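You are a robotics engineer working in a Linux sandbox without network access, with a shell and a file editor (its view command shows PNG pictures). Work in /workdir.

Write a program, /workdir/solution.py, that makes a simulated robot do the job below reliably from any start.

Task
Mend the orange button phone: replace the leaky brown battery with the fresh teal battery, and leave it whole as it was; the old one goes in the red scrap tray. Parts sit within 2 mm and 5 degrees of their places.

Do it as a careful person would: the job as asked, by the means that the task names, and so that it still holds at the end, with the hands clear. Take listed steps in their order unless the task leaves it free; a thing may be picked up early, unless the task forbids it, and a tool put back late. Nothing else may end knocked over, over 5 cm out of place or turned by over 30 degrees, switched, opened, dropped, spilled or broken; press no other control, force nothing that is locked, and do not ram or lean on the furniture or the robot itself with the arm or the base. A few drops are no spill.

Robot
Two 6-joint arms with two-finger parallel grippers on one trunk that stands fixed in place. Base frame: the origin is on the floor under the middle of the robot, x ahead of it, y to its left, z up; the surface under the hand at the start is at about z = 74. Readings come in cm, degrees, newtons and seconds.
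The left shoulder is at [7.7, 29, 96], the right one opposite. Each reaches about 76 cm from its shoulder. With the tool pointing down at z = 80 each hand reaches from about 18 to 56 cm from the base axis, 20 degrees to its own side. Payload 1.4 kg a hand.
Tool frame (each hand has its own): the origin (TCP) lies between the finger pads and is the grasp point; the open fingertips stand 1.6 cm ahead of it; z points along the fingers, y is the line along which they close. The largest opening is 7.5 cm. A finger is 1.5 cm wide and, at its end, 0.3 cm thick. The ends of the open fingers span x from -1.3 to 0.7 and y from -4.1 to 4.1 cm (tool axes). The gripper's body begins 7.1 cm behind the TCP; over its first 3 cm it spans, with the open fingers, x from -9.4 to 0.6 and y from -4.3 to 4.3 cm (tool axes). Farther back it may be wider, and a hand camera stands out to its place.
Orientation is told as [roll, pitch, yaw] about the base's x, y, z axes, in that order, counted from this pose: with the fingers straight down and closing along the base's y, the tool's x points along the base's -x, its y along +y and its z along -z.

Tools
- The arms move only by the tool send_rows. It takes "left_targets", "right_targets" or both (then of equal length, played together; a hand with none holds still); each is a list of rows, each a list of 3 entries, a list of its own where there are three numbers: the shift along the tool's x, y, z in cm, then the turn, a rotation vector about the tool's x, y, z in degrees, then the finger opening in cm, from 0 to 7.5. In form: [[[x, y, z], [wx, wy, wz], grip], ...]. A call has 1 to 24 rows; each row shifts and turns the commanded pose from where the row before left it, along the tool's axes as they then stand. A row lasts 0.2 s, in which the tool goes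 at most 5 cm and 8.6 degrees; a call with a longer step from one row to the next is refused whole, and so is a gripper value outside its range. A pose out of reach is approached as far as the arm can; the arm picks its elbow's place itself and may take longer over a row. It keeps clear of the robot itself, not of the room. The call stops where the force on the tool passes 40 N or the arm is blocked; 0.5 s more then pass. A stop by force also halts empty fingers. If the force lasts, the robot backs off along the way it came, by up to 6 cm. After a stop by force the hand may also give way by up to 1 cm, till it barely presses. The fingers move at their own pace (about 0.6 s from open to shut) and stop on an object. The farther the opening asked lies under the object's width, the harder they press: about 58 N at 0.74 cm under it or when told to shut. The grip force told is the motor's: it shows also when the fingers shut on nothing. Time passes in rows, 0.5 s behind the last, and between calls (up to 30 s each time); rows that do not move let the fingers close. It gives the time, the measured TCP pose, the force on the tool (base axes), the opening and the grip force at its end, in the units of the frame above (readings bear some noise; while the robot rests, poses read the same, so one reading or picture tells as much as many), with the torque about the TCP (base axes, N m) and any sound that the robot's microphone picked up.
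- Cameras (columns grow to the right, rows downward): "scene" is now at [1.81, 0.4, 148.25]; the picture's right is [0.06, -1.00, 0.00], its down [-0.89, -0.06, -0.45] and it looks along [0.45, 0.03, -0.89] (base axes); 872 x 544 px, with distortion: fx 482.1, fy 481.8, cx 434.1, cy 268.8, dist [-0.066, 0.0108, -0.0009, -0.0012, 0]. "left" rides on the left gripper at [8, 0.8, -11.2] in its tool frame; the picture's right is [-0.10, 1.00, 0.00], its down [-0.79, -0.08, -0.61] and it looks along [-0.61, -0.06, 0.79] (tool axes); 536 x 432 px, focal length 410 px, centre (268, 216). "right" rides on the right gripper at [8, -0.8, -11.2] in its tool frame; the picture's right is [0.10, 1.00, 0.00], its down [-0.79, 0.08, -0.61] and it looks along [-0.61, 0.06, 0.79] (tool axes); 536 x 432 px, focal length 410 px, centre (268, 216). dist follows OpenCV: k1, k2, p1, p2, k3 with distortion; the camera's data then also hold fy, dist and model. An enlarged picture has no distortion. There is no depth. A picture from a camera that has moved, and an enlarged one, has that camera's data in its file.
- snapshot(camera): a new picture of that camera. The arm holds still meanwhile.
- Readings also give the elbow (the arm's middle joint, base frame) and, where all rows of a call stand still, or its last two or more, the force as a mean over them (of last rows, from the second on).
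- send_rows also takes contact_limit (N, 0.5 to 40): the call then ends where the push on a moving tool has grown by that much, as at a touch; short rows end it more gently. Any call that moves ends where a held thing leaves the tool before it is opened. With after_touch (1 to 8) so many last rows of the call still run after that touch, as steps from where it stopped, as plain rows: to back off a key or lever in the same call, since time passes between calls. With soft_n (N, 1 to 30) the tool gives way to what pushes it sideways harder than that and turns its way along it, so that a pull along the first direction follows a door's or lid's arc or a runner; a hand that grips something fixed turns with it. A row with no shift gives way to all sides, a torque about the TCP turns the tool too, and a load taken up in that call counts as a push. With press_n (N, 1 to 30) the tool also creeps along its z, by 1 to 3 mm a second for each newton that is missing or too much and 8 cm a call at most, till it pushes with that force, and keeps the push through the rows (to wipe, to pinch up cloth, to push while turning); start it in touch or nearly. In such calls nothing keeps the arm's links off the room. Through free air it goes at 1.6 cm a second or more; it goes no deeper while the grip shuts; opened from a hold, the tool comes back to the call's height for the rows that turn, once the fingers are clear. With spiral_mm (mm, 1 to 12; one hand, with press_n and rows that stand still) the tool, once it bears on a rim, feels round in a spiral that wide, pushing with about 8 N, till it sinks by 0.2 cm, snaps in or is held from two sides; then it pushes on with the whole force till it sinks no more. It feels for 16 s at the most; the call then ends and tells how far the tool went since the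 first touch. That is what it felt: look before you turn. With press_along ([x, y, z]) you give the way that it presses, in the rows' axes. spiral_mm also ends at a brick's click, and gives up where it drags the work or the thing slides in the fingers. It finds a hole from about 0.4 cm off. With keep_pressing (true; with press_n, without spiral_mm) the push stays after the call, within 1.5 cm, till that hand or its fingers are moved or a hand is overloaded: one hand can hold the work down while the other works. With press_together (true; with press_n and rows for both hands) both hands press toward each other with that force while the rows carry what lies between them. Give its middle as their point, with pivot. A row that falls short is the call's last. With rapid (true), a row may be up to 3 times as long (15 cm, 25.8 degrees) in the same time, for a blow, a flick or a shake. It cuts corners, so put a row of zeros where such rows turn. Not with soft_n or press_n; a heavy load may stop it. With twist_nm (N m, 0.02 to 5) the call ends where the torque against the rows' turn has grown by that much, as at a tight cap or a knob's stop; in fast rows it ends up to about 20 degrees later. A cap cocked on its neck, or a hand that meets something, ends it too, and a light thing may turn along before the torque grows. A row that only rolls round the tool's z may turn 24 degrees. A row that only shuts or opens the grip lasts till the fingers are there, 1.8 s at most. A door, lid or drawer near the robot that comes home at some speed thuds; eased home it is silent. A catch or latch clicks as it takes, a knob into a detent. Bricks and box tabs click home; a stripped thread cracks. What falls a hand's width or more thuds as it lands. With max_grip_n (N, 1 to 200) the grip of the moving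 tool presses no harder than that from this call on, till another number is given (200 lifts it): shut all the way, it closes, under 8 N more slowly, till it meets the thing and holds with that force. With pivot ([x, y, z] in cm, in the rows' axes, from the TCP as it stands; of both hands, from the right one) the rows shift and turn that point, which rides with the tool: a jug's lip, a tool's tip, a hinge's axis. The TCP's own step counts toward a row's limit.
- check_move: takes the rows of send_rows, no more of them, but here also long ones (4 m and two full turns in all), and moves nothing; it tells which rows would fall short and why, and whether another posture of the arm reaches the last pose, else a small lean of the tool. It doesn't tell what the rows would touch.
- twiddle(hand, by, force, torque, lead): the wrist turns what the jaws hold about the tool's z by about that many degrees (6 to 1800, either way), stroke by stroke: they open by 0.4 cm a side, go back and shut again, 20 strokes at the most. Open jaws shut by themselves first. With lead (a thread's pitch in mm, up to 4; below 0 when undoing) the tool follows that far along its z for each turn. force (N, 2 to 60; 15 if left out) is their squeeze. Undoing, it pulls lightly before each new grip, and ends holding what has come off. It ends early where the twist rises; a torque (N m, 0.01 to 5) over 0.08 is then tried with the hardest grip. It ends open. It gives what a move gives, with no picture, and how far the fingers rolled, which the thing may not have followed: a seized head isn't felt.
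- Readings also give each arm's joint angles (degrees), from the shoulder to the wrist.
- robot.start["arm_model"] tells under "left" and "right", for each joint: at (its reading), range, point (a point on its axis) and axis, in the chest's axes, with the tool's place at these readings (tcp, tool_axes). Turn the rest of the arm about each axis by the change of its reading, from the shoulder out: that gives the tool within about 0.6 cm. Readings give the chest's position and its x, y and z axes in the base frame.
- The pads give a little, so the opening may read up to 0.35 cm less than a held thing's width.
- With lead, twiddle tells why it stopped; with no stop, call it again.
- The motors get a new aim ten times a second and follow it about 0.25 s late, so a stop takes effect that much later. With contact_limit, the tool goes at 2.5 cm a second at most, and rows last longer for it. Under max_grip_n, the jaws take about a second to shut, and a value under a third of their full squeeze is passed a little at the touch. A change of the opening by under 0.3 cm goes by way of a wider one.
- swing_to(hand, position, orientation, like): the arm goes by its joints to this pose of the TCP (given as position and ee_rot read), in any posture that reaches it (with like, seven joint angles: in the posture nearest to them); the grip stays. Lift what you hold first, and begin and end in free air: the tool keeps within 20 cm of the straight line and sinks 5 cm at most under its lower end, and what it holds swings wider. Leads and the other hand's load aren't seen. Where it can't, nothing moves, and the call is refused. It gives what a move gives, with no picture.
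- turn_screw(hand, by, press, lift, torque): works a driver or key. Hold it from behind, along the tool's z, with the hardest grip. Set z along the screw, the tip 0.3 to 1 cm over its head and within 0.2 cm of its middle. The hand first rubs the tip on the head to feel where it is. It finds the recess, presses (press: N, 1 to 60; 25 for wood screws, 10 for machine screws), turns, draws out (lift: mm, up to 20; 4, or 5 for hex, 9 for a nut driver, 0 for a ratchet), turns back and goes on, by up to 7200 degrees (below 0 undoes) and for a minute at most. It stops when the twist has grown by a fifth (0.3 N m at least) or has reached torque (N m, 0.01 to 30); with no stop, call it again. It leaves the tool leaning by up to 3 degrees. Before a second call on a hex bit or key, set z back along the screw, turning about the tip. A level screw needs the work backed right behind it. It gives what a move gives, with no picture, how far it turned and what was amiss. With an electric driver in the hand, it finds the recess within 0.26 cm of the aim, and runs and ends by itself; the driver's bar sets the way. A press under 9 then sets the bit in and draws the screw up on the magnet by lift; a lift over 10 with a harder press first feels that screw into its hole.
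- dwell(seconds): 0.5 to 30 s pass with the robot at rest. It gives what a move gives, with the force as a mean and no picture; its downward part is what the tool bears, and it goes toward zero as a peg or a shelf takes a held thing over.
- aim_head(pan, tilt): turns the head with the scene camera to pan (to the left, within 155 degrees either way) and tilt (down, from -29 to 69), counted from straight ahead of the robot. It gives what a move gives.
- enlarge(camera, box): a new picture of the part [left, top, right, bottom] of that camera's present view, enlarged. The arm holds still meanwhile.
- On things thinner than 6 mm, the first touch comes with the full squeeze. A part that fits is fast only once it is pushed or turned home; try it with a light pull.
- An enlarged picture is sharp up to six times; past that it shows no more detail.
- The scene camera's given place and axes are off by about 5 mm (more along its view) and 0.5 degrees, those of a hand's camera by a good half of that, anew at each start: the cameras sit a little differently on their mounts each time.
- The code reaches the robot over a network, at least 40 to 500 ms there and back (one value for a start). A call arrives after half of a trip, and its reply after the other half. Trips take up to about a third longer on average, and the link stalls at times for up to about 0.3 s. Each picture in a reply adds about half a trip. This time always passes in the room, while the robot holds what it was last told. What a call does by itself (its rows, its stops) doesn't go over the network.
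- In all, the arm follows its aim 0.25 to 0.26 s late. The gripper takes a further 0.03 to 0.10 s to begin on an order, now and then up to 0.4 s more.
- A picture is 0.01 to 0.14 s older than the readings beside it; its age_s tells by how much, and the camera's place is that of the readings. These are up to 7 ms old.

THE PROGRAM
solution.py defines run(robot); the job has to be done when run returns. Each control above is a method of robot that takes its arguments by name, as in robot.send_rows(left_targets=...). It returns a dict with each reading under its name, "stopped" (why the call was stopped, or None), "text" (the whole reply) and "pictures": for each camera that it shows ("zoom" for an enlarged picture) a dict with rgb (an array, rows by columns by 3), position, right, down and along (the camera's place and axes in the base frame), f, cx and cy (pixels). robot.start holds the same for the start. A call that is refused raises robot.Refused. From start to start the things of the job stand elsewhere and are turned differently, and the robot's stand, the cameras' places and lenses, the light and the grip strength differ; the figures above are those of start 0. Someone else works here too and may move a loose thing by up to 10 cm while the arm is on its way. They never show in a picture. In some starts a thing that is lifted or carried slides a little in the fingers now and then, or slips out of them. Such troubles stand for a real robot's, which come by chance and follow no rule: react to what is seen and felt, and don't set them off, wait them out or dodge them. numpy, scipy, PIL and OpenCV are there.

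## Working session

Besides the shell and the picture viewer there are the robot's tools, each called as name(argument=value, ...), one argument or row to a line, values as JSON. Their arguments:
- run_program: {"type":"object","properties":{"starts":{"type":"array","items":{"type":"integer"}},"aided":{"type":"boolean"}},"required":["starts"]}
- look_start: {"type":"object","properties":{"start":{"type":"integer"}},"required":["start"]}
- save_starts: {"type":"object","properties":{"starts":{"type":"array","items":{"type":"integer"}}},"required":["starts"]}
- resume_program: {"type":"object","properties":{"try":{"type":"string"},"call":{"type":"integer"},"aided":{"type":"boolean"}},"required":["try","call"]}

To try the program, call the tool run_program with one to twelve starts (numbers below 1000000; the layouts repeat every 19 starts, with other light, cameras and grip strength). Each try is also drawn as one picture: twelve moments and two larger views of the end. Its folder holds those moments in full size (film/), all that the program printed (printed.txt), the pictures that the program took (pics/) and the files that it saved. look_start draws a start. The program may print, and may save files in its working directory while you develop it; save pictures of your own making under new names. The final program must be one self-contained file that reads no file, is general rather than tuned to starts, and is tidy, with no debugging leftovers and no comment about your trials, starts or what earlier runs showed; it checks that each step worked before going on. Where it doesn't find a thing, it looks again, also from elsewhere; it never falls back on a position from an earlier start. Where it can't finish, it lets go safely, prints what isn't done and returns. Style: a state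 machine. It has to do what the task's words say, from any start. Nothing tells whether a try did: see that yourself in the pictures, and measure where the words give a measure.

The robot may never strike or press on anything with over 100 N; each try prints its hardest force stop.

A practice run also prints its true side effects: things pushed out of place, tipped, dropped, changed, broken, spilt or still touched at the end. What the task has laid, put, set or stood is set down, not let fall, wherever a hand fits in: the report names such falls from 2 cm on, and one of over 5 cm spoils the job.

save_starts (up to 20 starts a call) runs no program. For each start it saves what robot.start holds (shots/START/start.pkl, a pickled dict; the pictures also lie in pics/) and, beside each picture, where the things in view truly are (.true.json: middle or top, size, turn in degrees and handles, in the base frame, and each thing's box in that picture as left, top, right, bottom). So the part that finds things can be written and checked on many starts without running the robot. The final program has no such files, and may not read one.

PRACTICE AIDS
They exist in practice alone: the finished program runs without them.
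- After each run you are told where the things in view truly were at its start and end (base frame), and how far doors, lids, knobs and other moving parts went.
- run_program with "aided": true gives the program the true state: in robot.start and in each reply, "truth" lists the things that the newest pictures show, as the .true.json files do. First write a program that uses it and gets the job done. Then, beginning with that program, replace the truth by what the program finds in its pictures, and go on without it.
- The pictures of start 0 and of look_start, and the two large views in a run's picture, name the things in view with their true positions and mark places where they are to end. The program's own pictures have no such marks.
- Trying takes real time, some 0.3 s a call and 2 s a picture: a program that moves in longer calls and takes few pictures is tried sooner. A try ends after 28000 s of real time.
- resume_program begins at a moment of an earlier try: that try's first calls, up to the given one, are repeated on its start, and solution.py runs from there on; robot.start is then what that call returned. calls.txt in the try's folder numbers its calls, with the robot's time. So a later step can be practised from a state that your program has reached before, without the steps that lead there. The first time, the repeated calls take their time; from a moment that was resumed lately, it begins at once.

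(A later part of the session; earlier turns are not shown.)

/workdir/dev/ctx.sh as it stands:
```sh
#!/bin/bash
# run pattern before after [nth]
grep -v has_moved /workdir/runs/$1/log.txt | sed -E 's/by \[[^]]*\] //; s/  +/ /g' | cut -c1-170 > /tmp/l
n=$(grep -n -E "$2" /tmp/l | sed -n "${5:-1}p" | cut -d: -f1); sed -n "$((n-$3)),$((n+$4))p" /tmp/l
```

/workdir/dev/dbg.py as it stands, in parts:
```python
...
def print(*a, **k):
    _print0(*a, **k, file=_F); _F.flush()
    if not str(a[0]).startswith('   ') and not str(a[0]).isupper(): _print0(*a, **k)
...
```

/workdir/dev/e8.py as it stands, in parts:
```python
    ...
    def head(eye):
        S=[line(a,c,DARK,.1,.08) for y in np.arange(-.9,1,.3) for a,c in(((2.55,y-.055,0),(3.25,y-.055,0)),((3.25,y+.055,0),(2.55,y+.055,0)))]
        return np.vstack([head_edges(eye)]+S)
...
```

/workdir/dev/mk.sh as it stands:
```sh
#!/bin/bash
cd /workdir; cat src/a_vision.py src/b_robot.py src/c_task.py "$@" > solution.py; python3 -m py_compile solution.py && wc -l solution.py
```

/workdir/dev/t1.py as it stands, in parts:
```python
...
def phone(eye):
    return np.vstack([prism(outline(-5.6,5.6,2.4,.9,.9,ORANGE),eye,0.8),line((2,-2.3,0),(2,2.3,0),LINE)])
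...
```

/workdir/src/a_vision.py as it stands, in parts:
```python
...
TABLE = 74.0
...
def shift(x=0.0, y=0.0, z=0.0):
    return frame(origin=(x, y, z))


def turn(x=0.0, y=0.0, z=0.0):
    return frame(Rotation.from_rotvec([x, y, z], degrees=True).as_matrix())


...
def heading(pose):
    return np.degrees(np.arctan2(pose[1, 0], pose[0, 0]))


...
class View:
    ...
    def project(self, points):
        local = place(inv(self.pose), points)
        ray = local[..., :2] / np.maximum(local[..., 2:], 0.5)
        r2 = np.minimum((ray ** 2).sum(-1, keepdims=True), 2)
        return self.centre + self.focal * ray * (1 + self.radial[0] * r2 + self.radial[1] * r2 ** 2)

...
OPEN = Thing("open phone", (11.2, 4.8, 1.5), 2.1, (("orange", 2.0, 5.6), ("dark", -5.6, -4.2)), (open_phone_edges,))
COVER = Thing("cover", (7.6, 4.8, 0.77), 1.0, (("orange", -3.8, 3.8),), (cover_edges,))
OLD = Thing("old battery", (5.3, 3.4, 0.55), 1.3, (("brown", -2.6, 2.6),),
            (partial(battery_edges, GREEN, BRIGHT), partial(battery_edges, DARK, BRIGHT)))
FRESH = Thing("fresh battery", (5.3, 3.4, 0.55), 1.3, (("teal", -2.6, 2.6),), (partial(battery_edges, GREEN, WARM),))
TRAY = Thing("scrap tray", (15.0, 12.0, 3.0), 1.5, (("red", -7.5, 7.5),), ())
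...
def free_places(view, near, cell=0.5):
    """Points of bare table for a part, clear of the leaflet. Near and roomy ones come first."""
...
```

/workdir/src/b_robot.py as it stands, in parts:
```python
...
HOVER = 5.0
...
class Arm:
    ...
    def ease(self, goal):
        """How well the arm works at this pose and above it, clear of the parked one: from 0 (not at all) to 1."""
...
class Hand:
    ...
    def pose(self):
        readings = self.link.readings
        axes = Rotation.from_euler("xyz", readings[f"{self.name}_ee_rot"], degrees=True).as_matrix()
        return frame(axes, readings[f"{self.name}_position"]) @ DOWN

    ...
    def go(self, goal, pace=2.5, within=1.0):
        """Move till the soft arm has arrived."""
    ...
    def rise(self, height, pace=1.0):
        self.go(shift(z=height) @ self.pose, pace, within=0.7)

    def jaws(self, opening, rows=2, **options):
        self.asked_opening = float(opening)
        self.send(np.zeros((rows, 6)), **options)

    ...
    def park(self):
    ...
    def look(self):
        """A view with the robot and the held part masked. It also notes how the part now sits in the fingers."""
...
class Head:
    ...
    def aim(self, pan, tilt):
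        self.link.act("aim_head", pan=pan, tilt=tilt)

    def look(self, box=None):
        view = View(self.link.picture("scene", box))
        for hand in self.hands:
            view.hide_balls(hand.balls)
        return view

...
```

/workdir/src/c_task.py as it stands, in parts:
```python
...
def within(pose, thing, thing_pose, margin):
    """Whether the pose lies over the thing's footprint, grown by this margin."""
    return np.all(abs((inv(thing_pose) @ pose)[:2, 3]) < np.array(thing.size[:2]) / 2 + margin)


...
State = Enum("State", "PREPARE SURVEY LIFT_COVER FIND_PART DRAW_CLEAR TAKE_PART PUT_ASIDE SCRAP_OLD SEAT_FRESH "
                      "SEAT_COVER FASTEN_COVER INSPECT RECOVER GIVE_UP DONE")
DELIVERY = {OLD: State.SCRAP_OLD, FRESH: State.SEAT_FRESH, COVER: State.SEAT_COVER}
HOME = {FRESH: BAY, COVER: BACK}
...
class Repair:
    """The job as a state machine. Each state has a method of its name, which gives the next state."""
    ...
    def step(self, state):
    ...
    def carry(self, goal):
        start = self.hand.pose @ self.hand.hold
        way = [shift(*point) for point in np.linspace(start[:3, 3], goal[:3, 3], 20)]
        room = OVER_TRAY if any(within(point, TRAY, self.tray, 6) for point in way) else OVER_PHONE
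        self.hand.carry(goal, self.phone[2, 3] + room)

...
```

View /workdir/v/m.jpg

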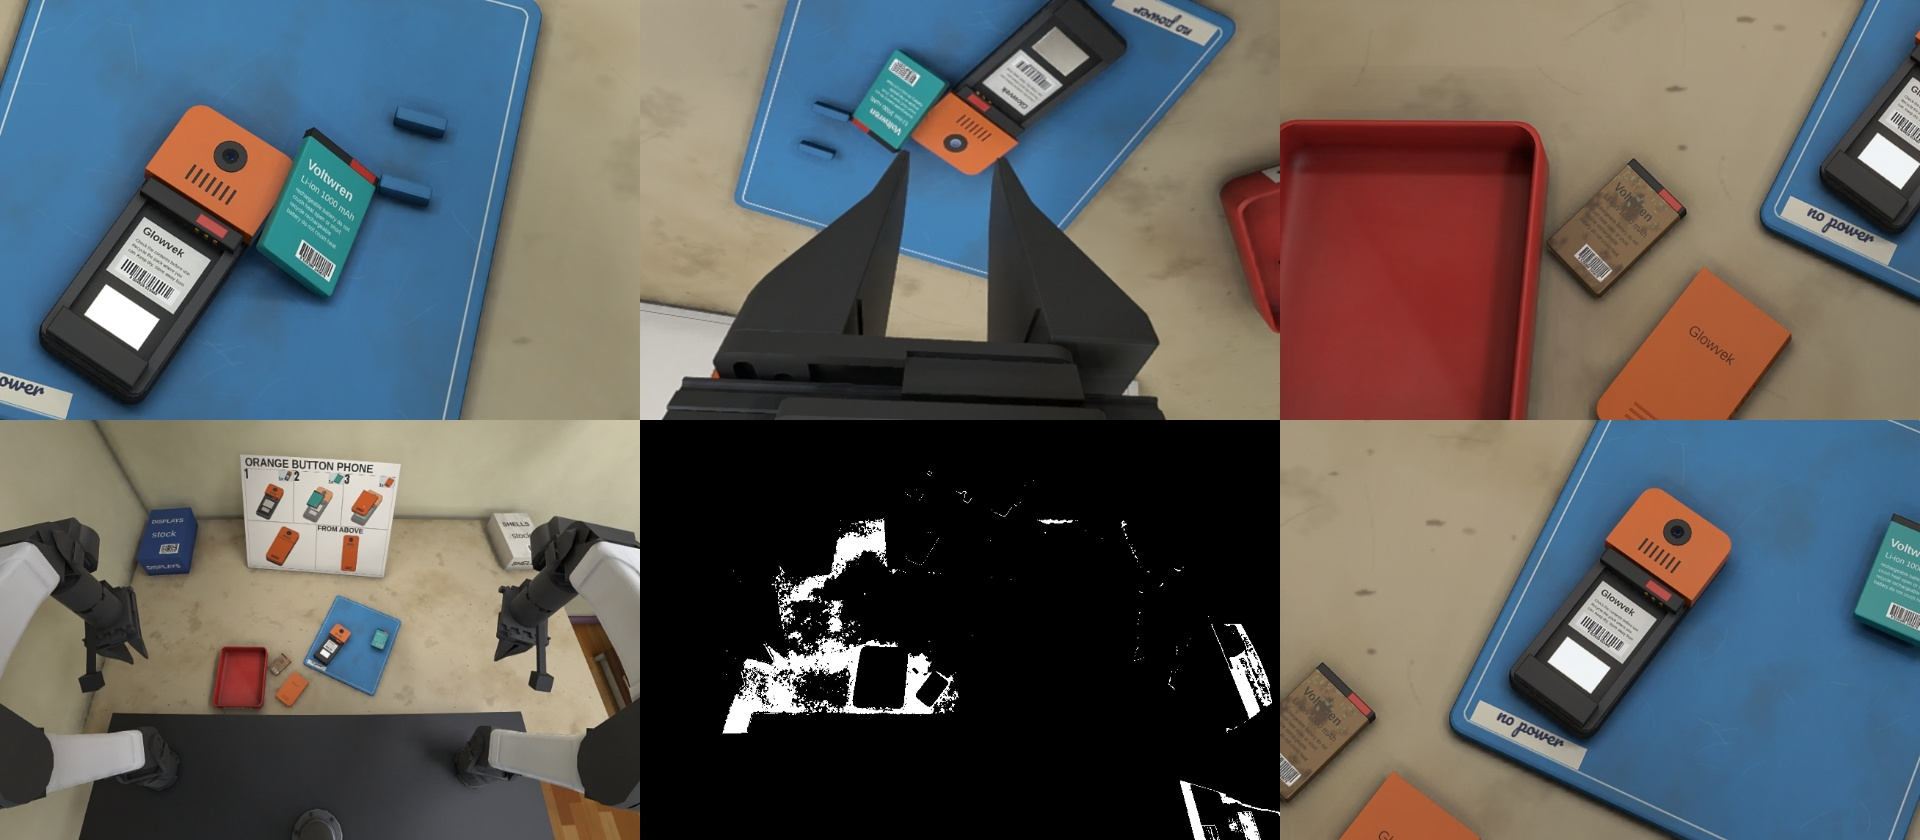

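```bash
cd /workdir; dev/ctx.sh 036_start111 "FALL cover" 0 330 | grep -E "TRUE orange bat|TRUE red|trouble|^[A-Z_]+$|recognise cover|follow cover.*seek|leant|reach" | cut -c1-130 | awk '!/^(RECOVER|SURVEY|FIND_PART)/' | head -64
```

```text
 TRUE orange battery cover [37.6, -1.2, 75.6] -24.0 16 [74.6, 76.6]
 trouble: the cover left the fingers
 #25 recognise cover q0.66 [ 38.63 -1.36 73.63 -5.76 0.27 -24.35] find<locate<find_part
 #26 recognise cover q0.55 [ 68.11 -23.56 74.62 -7.25 0.59 -13.89] find<locate<find_part
 #28 recognise cover q0.64 [ 38.61 -1.72 73.83 -1.15 -0.49 -24.23] find<locate<find_part
 #29 recognise cover q0.55 [ 68.47 -24.06 74.13 -8.97 0.82 -15.48] find<locate<find_part
 #31 recognise cover q1.00 [ 37.4 -1.03 76.18 -15.43 3. -24.08] find<locate<find_part
DRAW_CLEAR
 #32 follow cover q0.83 [ 37.42 0.73 76.19 -4.53 -1.83 -24.88] seek<hover<draw_clear
 TRUE orange battery cover [37.6, -1.2, 75.4] -25.0 11 [74.6, 76.2]
 TRUE orange battery cover [38.8, 1.4, 77.0] -25.0 89 [74.6, 79.4]
 TRUE orange battery cover [39.0, 2.1, 76.9] 163.0 109 [74.3, 79.4]
 TRUE orange battery cover [39.2, 2.7, 76.5] 163.0 127 [74.0, 79.1]
 R t132 move<go<rise n5 -> [43.92, 8.87, 79.82] [4.8, -8.7, -26.0] F [-6.3, -6.3, -3.0] w 0.01 ['right hand out of reach, approach
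 TRUE orange battery cover [40.1, 3.9, 74.7] 154.0 174 [74.0, 75.4]
 TRUE red scrap tray [45.8, 14.9, 75.5] 34.0 0 [74.0, 77.0]
 R t134 move<go<rise n5 -> [43.14, 8.43, 79.31] [2.6, -7.8, -25.5] F [2.4, 1.5, -2.8] w 0.01 ['right hand out of reach, approached
 TRUE red scrap tray [45.8, 15.0, 75.5] 34.0 0 [74.0, 77.0]
 R t134 move<go<rise n5 -> [42.37, 7.74, 80.08] [0.8, -7.2, -25.3] F [1.7, 1.1, -0.8] w 0.01 ['right hand out of reach, approached
 R t135 move<go<rise n3 -> [41.77, 7.14, 80.63] [-0.5, -6.6, -25.2] F [1.1, 1.0, -1.7] w 0.01 ['right hand out of reach, approache
 trouble: the right arm did not get to its goal
 R t138 move<go<rise n2 -> [41.72, 7.14, 80.93] [-0.4, -6.7, -25.1] F [1.3, 1.3, -1.5] w 0.59 ['right hand out of reach, approache
 R t139 move<go<rise n2 -> [41.81, 7.23, 81.94] [0.3, -7.0, -25.2] F [2.6, 2.4, -2.2] w 0.59 ['right hand out of reach, approached
 R t142 move<go<park n14 -> [27.82, -25.16, 100.47] [-8.6, 1.3, -21.4] F [1.7, 1.4, 1.0] w 0.59 ['right hand out of reach, approac
 #41 recognise cover q0.95 [ 40.97 3.97 73.06 -4.93 1.84 -25.68] find<locate<find_part
DRAW_CLEAR
 #42 follow cover q0.86 [ 40.12 4.58 74.45 -0.71 4.83 -24.82] seek<hover<draw_clear
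 TRUE orange battery cover [40.2, 3.9, 74.7] 154.0 173 [74.0, 75.4]
 TRUE orange battery cover [39.3, 4.3, 74.7] 154.0 175 [74.0, 75.4]
 TRUE orange battery cover [38.0, 5.0, 74.4] 155.0 180 [74.0, 74.7]
 #51 recognise cover q0.97 [ 38.57 5.06 73.04 0.93 1.4 -24.88] find<locate<find_part
TAKE_PART
 #52 follow cover q0.92 [ 37.91 5.77 73.86 1.49 5.94 -23.4 ] seek<hover<take_part
 #52 recognise cover q0.92 [ 37.91 5.77 73.85 1.43 5.86 -23.43] best_of<search<seek
 #53 follow cover q0.69 [ 38.34 5.69 74.11 0.45 5.59 -23.49] seek<track<align
 #53 recognise cover q0.69 [ 38.35 5.69 74.08 -0.31 5.46 -23.87] best_of<search<seek
 trouble: the left hand does not see the cover
 TRUE red scrap tray [45.9, 15.2, 75.5] 34.0 0 [74.0, 77.0]
 #60 recognise cover q0.97 [ 38.57 5.06 73.04 0.92 1.41 -24.89] find<locate<find_part
TAKE_PART
 #61 follow cover q0.80 [ 37.82 5.75 73.85 0.06 5.53 -24. ] seek<hover<take_part
 #61 recognise cover q0.83 [ 37.82 5.74 73.83 0.08 5.33 -23.98] best_of<search<seek
 TRUE orange battery cover [38.0, 5.0, 74.4] 155.0 180 [74.0, 74.8]
 TRUE orange battery cover [38.0, 5.0, 74.4] 155.0 180 [74.0, 74.7]
 TRUE red scrap tray [46.0, 15.2, 75.5] 34.0 0 [74.0, 77.0]
 trouble: something is in the fingers' way at the cover
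 #71 recognise cover q0.96 [ 38.63 5.05 73.03 1.01 1.36 -24.99] find<locate<find_part
TAKE_PART
 #72 follow cover q0.84 [ 38.05 5.71 73.8 0.31 6.29 -24.25] seek<hover<take_part
 #72 recognise cover q0.85 [ 38.05 5.71 73.8 0.31 6.31 -24.25] best_of<search<seek
 #73 follow cover q0.66 [ 38.39 5.77 74.37 0.47 8.77 -23.94] seek<track<align
 #73 recognise cover q0.84 [ 38.3 5.79 74.64 1.43 10.43 -23.42] best_of<search<seek
 TRUE orange battery cover [38.1, 5.1, 74.4] 155.0 180 [74.0, 74.8]
PUT_ASIDE
 TRUE orange battery cover [38.1, 5.1, 78.7] 155.0 180 [78.3, 79.1]
 TRUE orange battery cover [25.8, 3.0, 79.0] 144.0 170 [77.9, 80.1]
 TRUE orange battery cover [25.7, 3.1, 79.0] 143.0 170 [77.9, 80.0]
 TRUE orange battery cover [25.6, 3.2, 78.5] 143.0 170 [77.4, 79.6]
 TRUE orange battery cover [25.7, 3.1, 78.1] 143.0 170 [77.0, 79.2]
 TRUE orange battery cover [25.7, 3.1, 77.6] 143.0 170 [76.5, 78.7]
 TRUE orange battery cover [25.7, 3.1, 77.2] 143.0 170 [76.1, 78.3]
 TRUE orange battery cover [25.7, 3.0, 76.7] 143.0 170 [75.6, 77.8]
 TRUE orange battery cover [25.6, 3.1, 76.2] 143.0 170 [75.1, 77.3]
 TRUE orange battery cover [25.6, 3.1, 75.6] 143.0 170 [74.5, 76.7]
```

```bash
cd /workdir; grep -n "DRAW_CLEAR" runs/036_start111/log.txt | head -1; n=$(grep -n "DRAW_CLEAR" runs/036_start111/log.txt | head -1 | cut -d: -f1); sed -n "$n,$((n+30))p" runs/036_start111/log.txt | grep -v "follow\|has_moved" | sed -E 's/  +/ /g' | cut -c1-250
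```

```text
121:DRAW_CLEAR
DRAW_CLEAR
 R t114 move<go<hover n16 by [-0.51 35.93 15.95 0.29 0.87 3.68] -> [38.03, -0.83, 81.22] [-0.1, 0.1, -23.9] F [-3.9, -4.0, 0.8] w 5.03 
 R t118 jaws<draw<draw_clear n3 by [0. 0. 0. 0. 0. 0.] -> [37.9, -0.82, 81.04] [-0.4, 0.2, -24.0] F [0.9, -0.1, -0.4] w 0.01 
 R t120 move<nudge<align n7 by [ 1.08 1.86 2.67 9.13 -2.96 1.03] -> [37.84, 0.85, 78.58] [-8.8, -2.7, -24.8] F [-2.5, -2.5, 0.3] w 0.01 
 ERR [ 0.64 -0.14 0.54 0.74 0.15 -0.18] align<draw<draw_clear
 R t122 move<nudge<align n4 by [ 0.66 0.11 0.65 0.76 -0.18 -0.13] -> [37.39, 1.14, 78.0] [-9.7, -2.6, -24.7] F [-0.3, -0.7, -0.1] w 0.01 
 ERR [ 0.15 0.05 0.01 -0.14 0.22 -0.25] align<draw<draw_clear
 R t124 press<draw<draw_clear n7 by [0. 0. 0. 0. 0. 0.] -> [37.4, 1.15, 77.42] [-9.5, -2.7, -24.7] F [2.6, 2.2, 4.6] w 0.01 
 TRUE orange battery cover [37.6, -1.2, 75.4] -25.0 11 [74.6, 76.2]
 R t128 press<draw<draw_clear n16 by [0.02 4. 0. 0. 0. 0. ] -> [39.06, 4.48, 75.86] [-9.4, -3.2, -24.1] F [-3.5, -4.1, 0.2] w 0.01 
 TRUE orange button phone [38.1, -7.0, 75.3] -35.0 0 [74.6, 76.1]
 TRUE fresh teal battery [42.1, -16.6, 75.6] -17.0 0 [75.3, 75.8]
 TRUE orange battery cover [38.8, 1.4, 77.0] -25.0 89 [74.6, 79.4]
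 TRUE leaky brown battery [36.9, -6.2, 75.6] -35.0 0 [75.3, 75.8]
 TRUE blue repair pad [41.1, -9.8, 74.6] -17.0 0 [74.0, 75.3]
 R t130 move<lift_off<draw n4 by [-0.18 -0.04 -1.57 -0.57 -0.23 0.07] -> [40.69, 6.05, 76.51] [-5.0, -4.9, -24.7] F [1.9, 1.6, -1.4] w 0.01 
 TRUE orange battery cover [39.0, 2.1, 76.9] 163.0 109 [74.3, 79.4]
 R t131 move<lift_off<draw n3 by [-0.09 -0.09 -0.99 -0. -0. 0. ] -> [41.39, 6.76, 77.69] [-2.7, -5.8, -24.9] F [-4.3, -5.6, -1.5] w 0.01 
 TRUE orange battery cover [39.2, 2.7, 76.5] 163.0 127 [74.0, 79.1]
SURVEY
 R t132 move<go<rise n5 by [-0.49 -0.23 -4.78 0. 0. -0. ] -> [43.92, 8.87, 79.82] [4.8, -8.7, -26.0] F [-6.3, -6.3, -3.0] w 0.01 ['right hand out of reach, approached as far as the arm can: row 3 (row 3: joint 4 at its end (1 is at']
 TRUE orange battery cover [40.1, 3.9, 74.7] 154.0 174 [74.0, 75.4]
 TRUE red scrap tray [45.8, 14.9, 75.5] 34.0 0 [74.0, 77.0]
 R t134 move<go<rise n5 by [ 1.14 -3.08 -2.4 7.9 3.13 -1.1 ] -> [43.14, 8.43, 79.31] [2.6, -7.8, -25.5] F [2.4, 1.5, -2.8] w 0.01 ['right hand out of reach, approached as far as the arm can: row 2 (row 2: joint 4 at its end (1 is at']
 TRUE red scrap tray [45.8, 15.0, 75.5] 34.0 0 [74.0, 77.0]
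```

```bash
cd /workdir; cat > dev/e41.py <<'E'

_DATA = []
_KEY = {OLD.name: 'leaky brown battery', FRESH.name: 'fresh teal battery', COVER.name: 'orange battery cover'}
def _keep(kind, part, view, guess):
    _DATA.append(dict(kind=kind, thing=part.name, n=view.n, meta=view.meta, cam=view.pose, hidden=np.packbits(view.hidden), guess=guess, truth=dict(_TRUTH)))
def _drop_and_look(J, goal):
    hand, part = J.hand, J.hand.part
    J.carry(goal); last = hand.pose @ hand.hold; grip = inv(hand.hold)
    hand.part = None; hand.jaws(part.size[1] + 0.6, 3); hand.jaws(part.size[1] + 2.5); hand.rise(3)
    _keep('after', part, hand.look(), last)
    hand.park(); J.head.aim(0, 62); view = J.head.look(); _keep('head', part, view, last)
    c, yaw, tilt, (lo, hi) = _TRUTH[_KEY[part.name]]; pose = shift(c[0], c[1], TABLE + part.top) @ turn(z=yaw)
    size = np.array(view.hidden.shape[::-1]); corner = np.clip(view.project(pose[:3, 3]) - size / 12, 0, size * 5 / 6)
    _keep('close', part, J.head.look([*corner, *(corner + size / 6)]), pose)
    for h in (HOVER, 2.5):
        hand.go(shift(z=h) @ pose @ grip, within=1.5); _keep('hand', part, hand.look(), pose)
    hand.park()
def _run0(robot):
    J, state = Repair(robot), State.PREPARE; rng = np.random.default_rng(int(robot.start['pictures']['scene']['f'] * 1e3))
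    try:
        while state is not State.SCRAP_OLD: print(state.name); state = J.step(state)
        g = inv(J.hand.hold); spots = [shift(*(J.phone[:3, 3] * (1 - u) + J.tray[:3, 3] * u)) @ turn(z=heading(J.phone)) for u in np.linspace(0.3, 1, 30)]
        pts = free_places(J.overview, J.tray)
        spots = [s for s in spots if not within(s, TRAY, J.tray, 2.5)][-1:] if rng.random() < .6 else [shift(*p) @ turn(z=heading(J.phone)) for p in pts[rng.permutation(len(pts))[:80]]]
        _drop_and_look(J, next(s for s in spots if J.hand.arm.ease(s @ g) > .2)); J.to_do.remove(OLD)
        for part in (FRESH, COVER):
            state = State.FIND_PART
            while state is not DELIVERY[part]:
                print(state.name); state = J.step(state)
                if state is State.DONE: return
            side = -1 if part is FRESH else rng.choice([-1, 1])
            _drop_and_look(J, J.phone @ shift(rng.uniform(-2.5, 1.5), side * rng.uniform(0.5, 4.0)) @ turn(z=rng.normal(0, 8)) @ HOME[part]); J.to_do.remove(part)
            J.check_battery = lambda: None; _h = J.hands[0].__class__.hover
            J.hands[0].__class__.hover = lambda self, thing, guess, s: guess if thing is OPEN else _h(self, thing, guess, s)
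    except (Trouble, StopIteration) as t: print(' T', t)
    finally: _pickle.dump(_DATA, open('data.pkl', 'wb'))
MOST_TROUBLES = 3
E
dev/mk.sh dev/dbg.py dev/e41.py
```

```text
1414 solution.py
```

run_program(
  starts=[113,117,118,119,120,121,122,123,124,125],
  aided=true,
)

```text
start 113: the program crashed; ended at 170 s after 118 calls; force stops 0; side effects: none; picture: runs/038_start113/film.png
truly, at the start (base frame, cm): orange button phone middle [41.6, -17.7, 75.3], turned -97.0 degrees; fresh teal battery middle [41.4, -25.3, 75.6], turned -107.0 degrees; orange battery cover middle [39.8, -17.5, 75.7], turned -97.0 degrees; scrap top [35.8, 15.9, 74.4], turned -72.0 degrees; red scrap tray middle [35.8, 15.9, 75.5], turned -72.0 degrees; blue repair pad middle [40.4, -18.5, 74.6], turned -107.0 degrees; battery leaflet middle [68.1, -9.5, 87.3], turned -94.0 degrees
truly, at the end (base frame, cm): orange button phone middle [43.6, -17.3, 75.3], turned -96.0 degrees; fresh teal battery middle [41.4, -25.3, 75.6], turned -107.0 degrees; orange battery cover middle [41.8, -17.1, 75.7], turned -96.0 degrees; scrap top [35.8, 15.9, 74.4], turned -72.0 degrees; red scrap tray middle [35.8, 15.9, 75.5], turned -72.0 degrees; blue repair pad middle [40.4, -18.5, 74.6], turned -107.0 degrees
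  trouble: the left hand does not see the closed phone
  trouble: the left hand does not see the closed phone
  trouble: the left hand does not see the closed phone
Not done: the old battery is not in its place, the fresh battery is not in its place, the cover is not in its place
pictures 38
Traceback (most recent call last):
  File "solution.py", line 1376, in run
    try: _run0(robot)
         ~~~~~^^^^^^^
  File "solution.py", line 1398, in _run0
    while state is not State.SCRAP_OLD: print(state.name); state = J.step(state)
                                                                   ~~~~~~^^^^^^^
  File "solution.py", line 1003, in step
    return getattr(self, state.name.lower())()
           ~~~~~~~^^^^^^^^^^^^^^^^^^^^^^^^^^
AttributeError: 'Repair' object has no attribute 'done'. Did you mean: 'phone'?

start 117: the program ran to its end; ended at 338 s after 237 calls; force stops 0; side effects: none; picture: runs/038_start117/film.png
truly, at the start (base frame, cm): orange button phone middle [38.1, -11.9, 75.3], turned -75.0 degrees; fresh teal battery middle [39.3, -17.6, 75.6], turned -72.0 degrees; orange battery cover middle [36.4, -12.4, 75.7], turned -75.0 degrees; scrap top [37.7, 18.1, 74.4], turned -111.0 degrees; blue repair pad middle [34.5, -12.6, 74.6], turned -72.0 degrees; red scrap tray middle [37.7, 18.1, 75.5], turned -111.0 degrees; battery leaflet middle [63.7, -12.1, 87.3], turned -87.0 degrees
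truly, at the end (base frame, cm): orange button phone middle [37.7, -11.7, 75.3], turned -74.0 degrees; fresh teal battery middle [38.3, -14.9, 75.7], turned -79.0 degrees; orange battery cover middle [33.2, -11.0, 75.6], turned -89.0 degrees; leaky brown battery middle [32.9, -32.0, 74.3], turned -73.0 degrees; scrap top [37.7, 18.1, 74.4], turned -111.0 degrees; red scrap tray middle [37.7, 18.1, 75.5], turned -111.0 degrees; blue repair pad middle [34.5, -12.6, 74.6], turned -72.0 degrees
  trouble: the cover has moved
pictures 94

start 118: the program ran to its end; ended at 218 s after 166 calls; force stops 0; side effects: none; picture: runs/038_start118/film.png
truly, at the start (base frame, cm): orange button phone middle [38.1, -7.1, 75.3], turned -136.0 degrees; fresh teal battery middle [38.9, -19.4, 75.6], turned -118.0 degrees; orange battery cover middle [36.8, -5.9, 75.7], turned -136.0 degrees; scrap top [45.0, 19.9, 74.4], turned -127.0 degrees; blue repair pad middle [39.1, -12.5, 74.6], turned -118.0 degrees; red scrap tray middle [45.0, 19.9, 75.5], turned -127.0 degrees; battery leaflet middle [69.5, -14.0, 87.3], turned -92.0 degrees
truly, at the end (base frame, cm): orange button phone middle [37.8, -7.0, 75.3], turned -137.0 degrees; fresh teal battery middle [33.0, -7.3, 75.4], turned -135.0 degrees; orange battery cover middle [34.8, -3.8, 76.2], turned -131.0 degrees; leaky brown battery middle [48.4, 34.8, 74.3], turned -136.0 degrees; scrap top [45.0, 19.9, 74.4], turned -127.0 degrees; red scrap tray middle [45.0, 19.9, 75.5], turned -127.0 degrees; blue repair pad middle [39.1, -12.5, 74.6], turned -118.0 degrees
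pictures 62

start 119: the program ran to its end; ended at 214 s after 173 calls; force stops 0; side effects: none; picture: runs/038_start119/film.png
truly, at the start (base frame, cm): orange button phone middle [42.8, -4.7, 75.3], turned -71.0 degrees; fresh teal battery middle [47.5, -12.9, 75.6], turned -59.0 degrees; orange battery cover middle [41.1, -5.3, 75.7], turned -71.0 degrees; scrap top [48.6, 25.4, 74.4], turned -63.0 degrees; blue repair pad middle [41.7, -9.1, 74.6], turned -59.0 degrees; red scrap tray middle [48.6, 25.4, 75.5], turned -63.0 degrees; battery leaflet middle [74.7, 4.0, 87.3], turned -92.0 degrees
truly, at the end (base frame, cm): orange button phone middle [42.4, -5.0, 75.3], turned -65.0 degrees; fresh teal battery middle [43.6, -9.6, 75.3], turned -91.0 degrees; orange battery cover middle [40.0, -2.7, 75.7], turned -76.0 degrees; leaky brown battery middle [47.5, 38.8, 74.3], turned -64.0 degrees; scrap top [48.6, 25.4, 74.4], turned -63.0 degrees; red scrap tray middle [48.6, 25.4, 75.5], turned -63.0 degrees; blue repair pad middle [41.8, -9.1, 74.6], turned -59.0 degrees
pictures 66

start 120: the program ran to its end; ended at 284 s after 187 calls; force stops 0; side effects: none; picture: runs/038_start120/film.png
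truly, at the start (base frame, cm): orange button phone middle [41.1, -11.3, 75.3], turned -71.0 degrees; fresh teal battery middle [49.3, -21.3, 75.6], turned -81.0 degrees; orange battery cover middle [39.4, -11.9, 75.7], turned -71.0 degrees; scrap top [33.2, 10.1, 74.4], turned -92.0 degrees; red scrap tray middle [33.2, 10.1, 75.5], turned -92.0 degrees; blue repair pad middle [45.4, -15.6, 74.6], turned -81.0 degrees; battery leaflet middle [73.1, -18.0, 87.3], turned -96.0 degrees
truly, at the end (base frame, cm): orange button phone middle [40.4, -11.2, 75.3], turned -69.0 degrees; fresh teal battery middle [38.5, -13.5, 76.0], turned -73.0 degrees; orange battery cover middle [39.2, -15.5, 76.0], turned -79.0 degrees; leaky brown battery middle [37.2, 0.6, 74.3], turned -68.0 degrees; scrap top [33.2, 10.1, 74.4], turned -92.0 degrees; red scrap tray middle [33.2, 10.1, 75.5], turned -92.0 degrees; blue repair pad middle [45.4, -15.6, 74.6], turned -81.0 degrees
  trouble: the old battery is not seen properly in the fingers
pictures 71

start 121: the program ran to its end; ended at 224 s after 181 calls; force stops 0; side effects: none; picture: runs/038_start121/film.png
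truly, at the start (base frame, cm): orange button phone middle [50.0, -6.2, 75.3], turned -100.0 degrees; fresh teal battery middle [45.8, -14.0, 75.6], turned -113.0 degrees; orange battery cover middle [48.2, -5.9, 75.7], turned -100.0 degrees; scrap top [58.2, 16.9, 74.4], turned -97.0 degrees; blue repair pad middle [45.5, -7.1, 74.6], turned -113.0 degrees; red scrap tray middle [58.2, 16.9, 75.5], turned -97.0 degrees
truly, at the end (base frame, cm): orange button phone middle [49.8, -6.2, 75.3], turned -99.0 degrees; fresh teal battery middle [48.8, -10.3, 74.9], turned -100.0 degrees; orange battery cover middle [45.2, -6.3, 75.9], turned -106.0 degrees; leaky brown battery middle [30.3, 30.7, 74.3], turned -103.0 degrees; scrap top [58.2, 16.9, 74.4], turned -97.0 degrees; blue repair pad middle [45.5, -7.1, 74.6], turned -113.0 degrees; red scrap tray middle [58.2, 16.9, 75.5], turned -97.0 degrees
pictures 69

start 122: the program ran to its end; ended at 165 s after 119 calls; force stops 0; side effects: none; picture: runs/038_start122/film.png
truly, at the start (base frame, cm): orange button phone middle [31.0, -16.6, 75.3], turned -128.0 degrees; fresh teal battery middle [29.7, -29.6, 75.6], turned -125.0 degrees; orange battery cover middle [29.6, -15.5, 75.7], turned -128.0 degrees; scrap top [26.4, 6.1, 74.4], turned -55.0 degrees; red scrap tray middle [26.4, 6.1, 75.5], turned -55.0 degrees; blue repair pad middle [30.8, -22.8, 74.6], turned -125.0 degrees; battery leaflet middle [65.6, -15.9, 87.3], turned -85.0 degrees
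truly, at the end (base frame, cm): orange button phone middle [31.0, -16.5, 75.3], turned -128.0 degrees; fresh teal battery middle [29.9, -23.0, 74.9], turned -121.0 degrees; orange battery cover middle [39.7, -7.6, 74.4], turned -128.0 degrees; leaky brown battery middle [44.1, -35.7, 74.3], turned -132.0 degrees; scrap top [26.4, 6.1, 74.4], turned -55.0 degrees; blue repair pad middle [30.8, -22.8, 74.6], turned -125.0 degrees; red scrap tray middle [26.4, 6.1, 75.5], turned -55.0 degrees; battery leaflet middle [65.6, -15.9, 87.3], turned -85.0 degrees
pictures 43

start 123: the program ran to its end; ended at 348 s after 237 calls; force stops 0; side effects: none; picture: runs/038_start123/film.png
truly, at the start (base frame, cm): orange button phone middle [38.0, -1.7, 75.3], turned -85.0 degrees; fresh teal battery middle [45.1, -8.6, 75.6], turned -75.0 degrees; orange battery cover middle [36.2, -1.9, 75.7], turned -85.0 degrees; scrap top [25.4, 19.5, 74.4], turned -71.0 degrees; red scrap tray middle [25.4, 19.5, 75.5], turned -71.0 degrees; blue repair pad middle [40.6, -3.4, 74.6], turned -75.0 degrees; battery leaflet middle [68.6, -6.1, 87.3], turned -84.0 degrees
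truly, at the end (base frame, cm): orange button phone middle [37.6, -1.6, 75.3], turned -85.0 degrees; fresh teal battery middle [34.7, -2.9, 76.0], turned -89.0 degrees; orange battery cover middle [34.8, 2.0, 75.6], turned -73.0 degrees; leaky brown battery middle [36.1, 32.7, 74.3], turned -82.0 degrees; scrap top [25.4, 19.5, 74.4], turned -71.0 degrees; red scrap tray middle [25.4, 19.5, 75.5], turned -71.0 degrees; blue repair pad middle [40.6, -3.4, 74.6], turned -75.0 degrees
  trouble: the cover has moved
pictures 93

start 124: the program ran to its end; ended at 221 s after 163 calls; force stops 0; side effects: none; picture: runs/038_start124/film.png
truly, at the start (base frame, cm): orange button phone middle [39.6, -19.3, 75.3], turned -81.0 degrees; fresh teal battery middle [49.0, -25.5, 75.6], turned -75.0 degrees; orange battery cover middle [37.8, -19.6, 75.7], turned -81.0 degrees; scrap top [38.9, 5.0, 74.4], turned -103.0 degrees; red scrap tray middle [38.9, 5.0, 75.5], turned -103.0 degrees; blue repair pad middle [44.5, -20.3, 74.6], turned -75.0 degrees
truly, at the end (base frame, cm): orange button phone middle [39.1, -19.4, 75.3], turned -81.0 degrees; fresh teal battery middle [42.2, -27.2, 74.9], turned -86.0 degrees; orange battery cover middle [38.7, -20.4, 76.3], turned -88.0 degrees; leaky brown battery middle [51.9, -36.9, 74.3], turned -81.0 degrees; scrap top [38.9, 5.0, 74.4], turned -103.0 degrees; blue repair pad middle [44.5, -20.3, 74.6], turned -75.0 degrees; red scrap tray middle [38.9, 5.0, 75.5], turned -103.0 degrees
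pictures 61

start 125: the program ran to its end; ended at 235 s after 178 calls; force stops 0; side effects: none; picture: runs/038_start125/film.png
truly, at the start (base frame, cm): orange button phone middle [42.0, -8.7, 75.3], turned -114.0 degrees; fresh teal battery middle [41.6, -16.2, 75.6], turned -105.0 degrees; orange battery cover middle [40.4, -8.0, 75.7], turned -114.0 degrees; scrap top [40.6, 16.3, 74.4], turned -84.0 degrees; red scrap tray middle [40.6, 16.3, 75.5], turned -84.0 degrees; blue repair pad middle [40.3, -9.5, 74.6], turned -105.0 degrees; battery leaflet middle [66.7, -10.3, 87.3], turned -92.0 degrees
truly, at the end (base frame, cm): orange button phone middle [41.7, -8.3, 75.3], turned -114.0 degrees; fresh teal battery middle [38.8, -8.2, 76.0], turned -111.0 degrees; orange battery cover middle [38.7, -10.8, 75.9], turned -97.0 degrees; leaky brown battery middle [47.9, 3.2, 74.3], turned -69.0 degrees; scrap top [40.6, 16.3, 74.4], turned -84.0 degrees; red scrap tray middle [40.6, 16.3, 75.5], turned -84.0 degrees; blue repair pad middle [40.3, -9.4, 74.6], turned -105.0 degrees
pictures 70
```

```bash
cd /workdir; ls; ls dev src runs | head -150; wc -l src/*.py
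```

```text
__pycache__
dev
pics
runs
shots
solution.py
src
start0
v
dev:
bundle.py
ctx.sh
dbg.py
e1.py
e12.py
e13.py
e14.py
e15.py
e16.py
e17.py
e18.py
e19.py
e2.py
e20.py
e21.py
e3.py
e4.py
e40.py
e41.py
e5.py
e6.py
e7.py
e8.py
e9.py
ed.py
fing1.py
fing2.py
kin0.py
last.sh
lib0.py
lib1.py
lib2.py
mk.sh
mont.py
ov.py
p1.py
p2.py
rel.py
rp.py
sab.py
sum.py
t1.py
t10.py
t11.py
t12.py
t13.py
t14.py
t15.py
t16.py
t17.py
t18.py
t19.py
t2.py
t20.py
t21.py
t22.py
t23.py
t24.py
t25.py
t26.py
t27.py
t28.py
t29.py
t3.py
t30.py
t31.py
t32.py
t33.py
t34.py
t35.py
t36.py
t37.py
t38.py
t39.py
t4.py
t40.py
t41.py
t42.py
t43.py
t44.py
t45.py
t46.py
t47.py
t48.py
t49.py
t5.py
t50.py
t6.py
t7.py
t8.py
t9.py
vis0.py

runs:
002_start5
003_start0
004_start0
005_start0
006_start0
007_start0
008_start0
009_start0
010_start0
011_start0
011_start3
011_start5
012_start0
013_start0
014_start0
015_start0
016_start8
017_start8
018_start0
019_start0
019_start23
019_start47
019_start5
020_start0
020_start23
020_start47
021_start0
022_start0
023_start19
023_start20
023_start21
023_start22
023_start23
023_start24
023_start25
023_start26
023_start27
023_start28
024_start29
024_start30
024_start31
024_start32
024_start33
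024_start34
024_start35
024_start36
024_start37
025_start0
026_start0
027_start38
027_start39
027_start40
027_start41
028_start42
028_start43
  451 src/a_vision.py
  445 src/b_robot.py
  413 src/c_task.py
 1309 total
```

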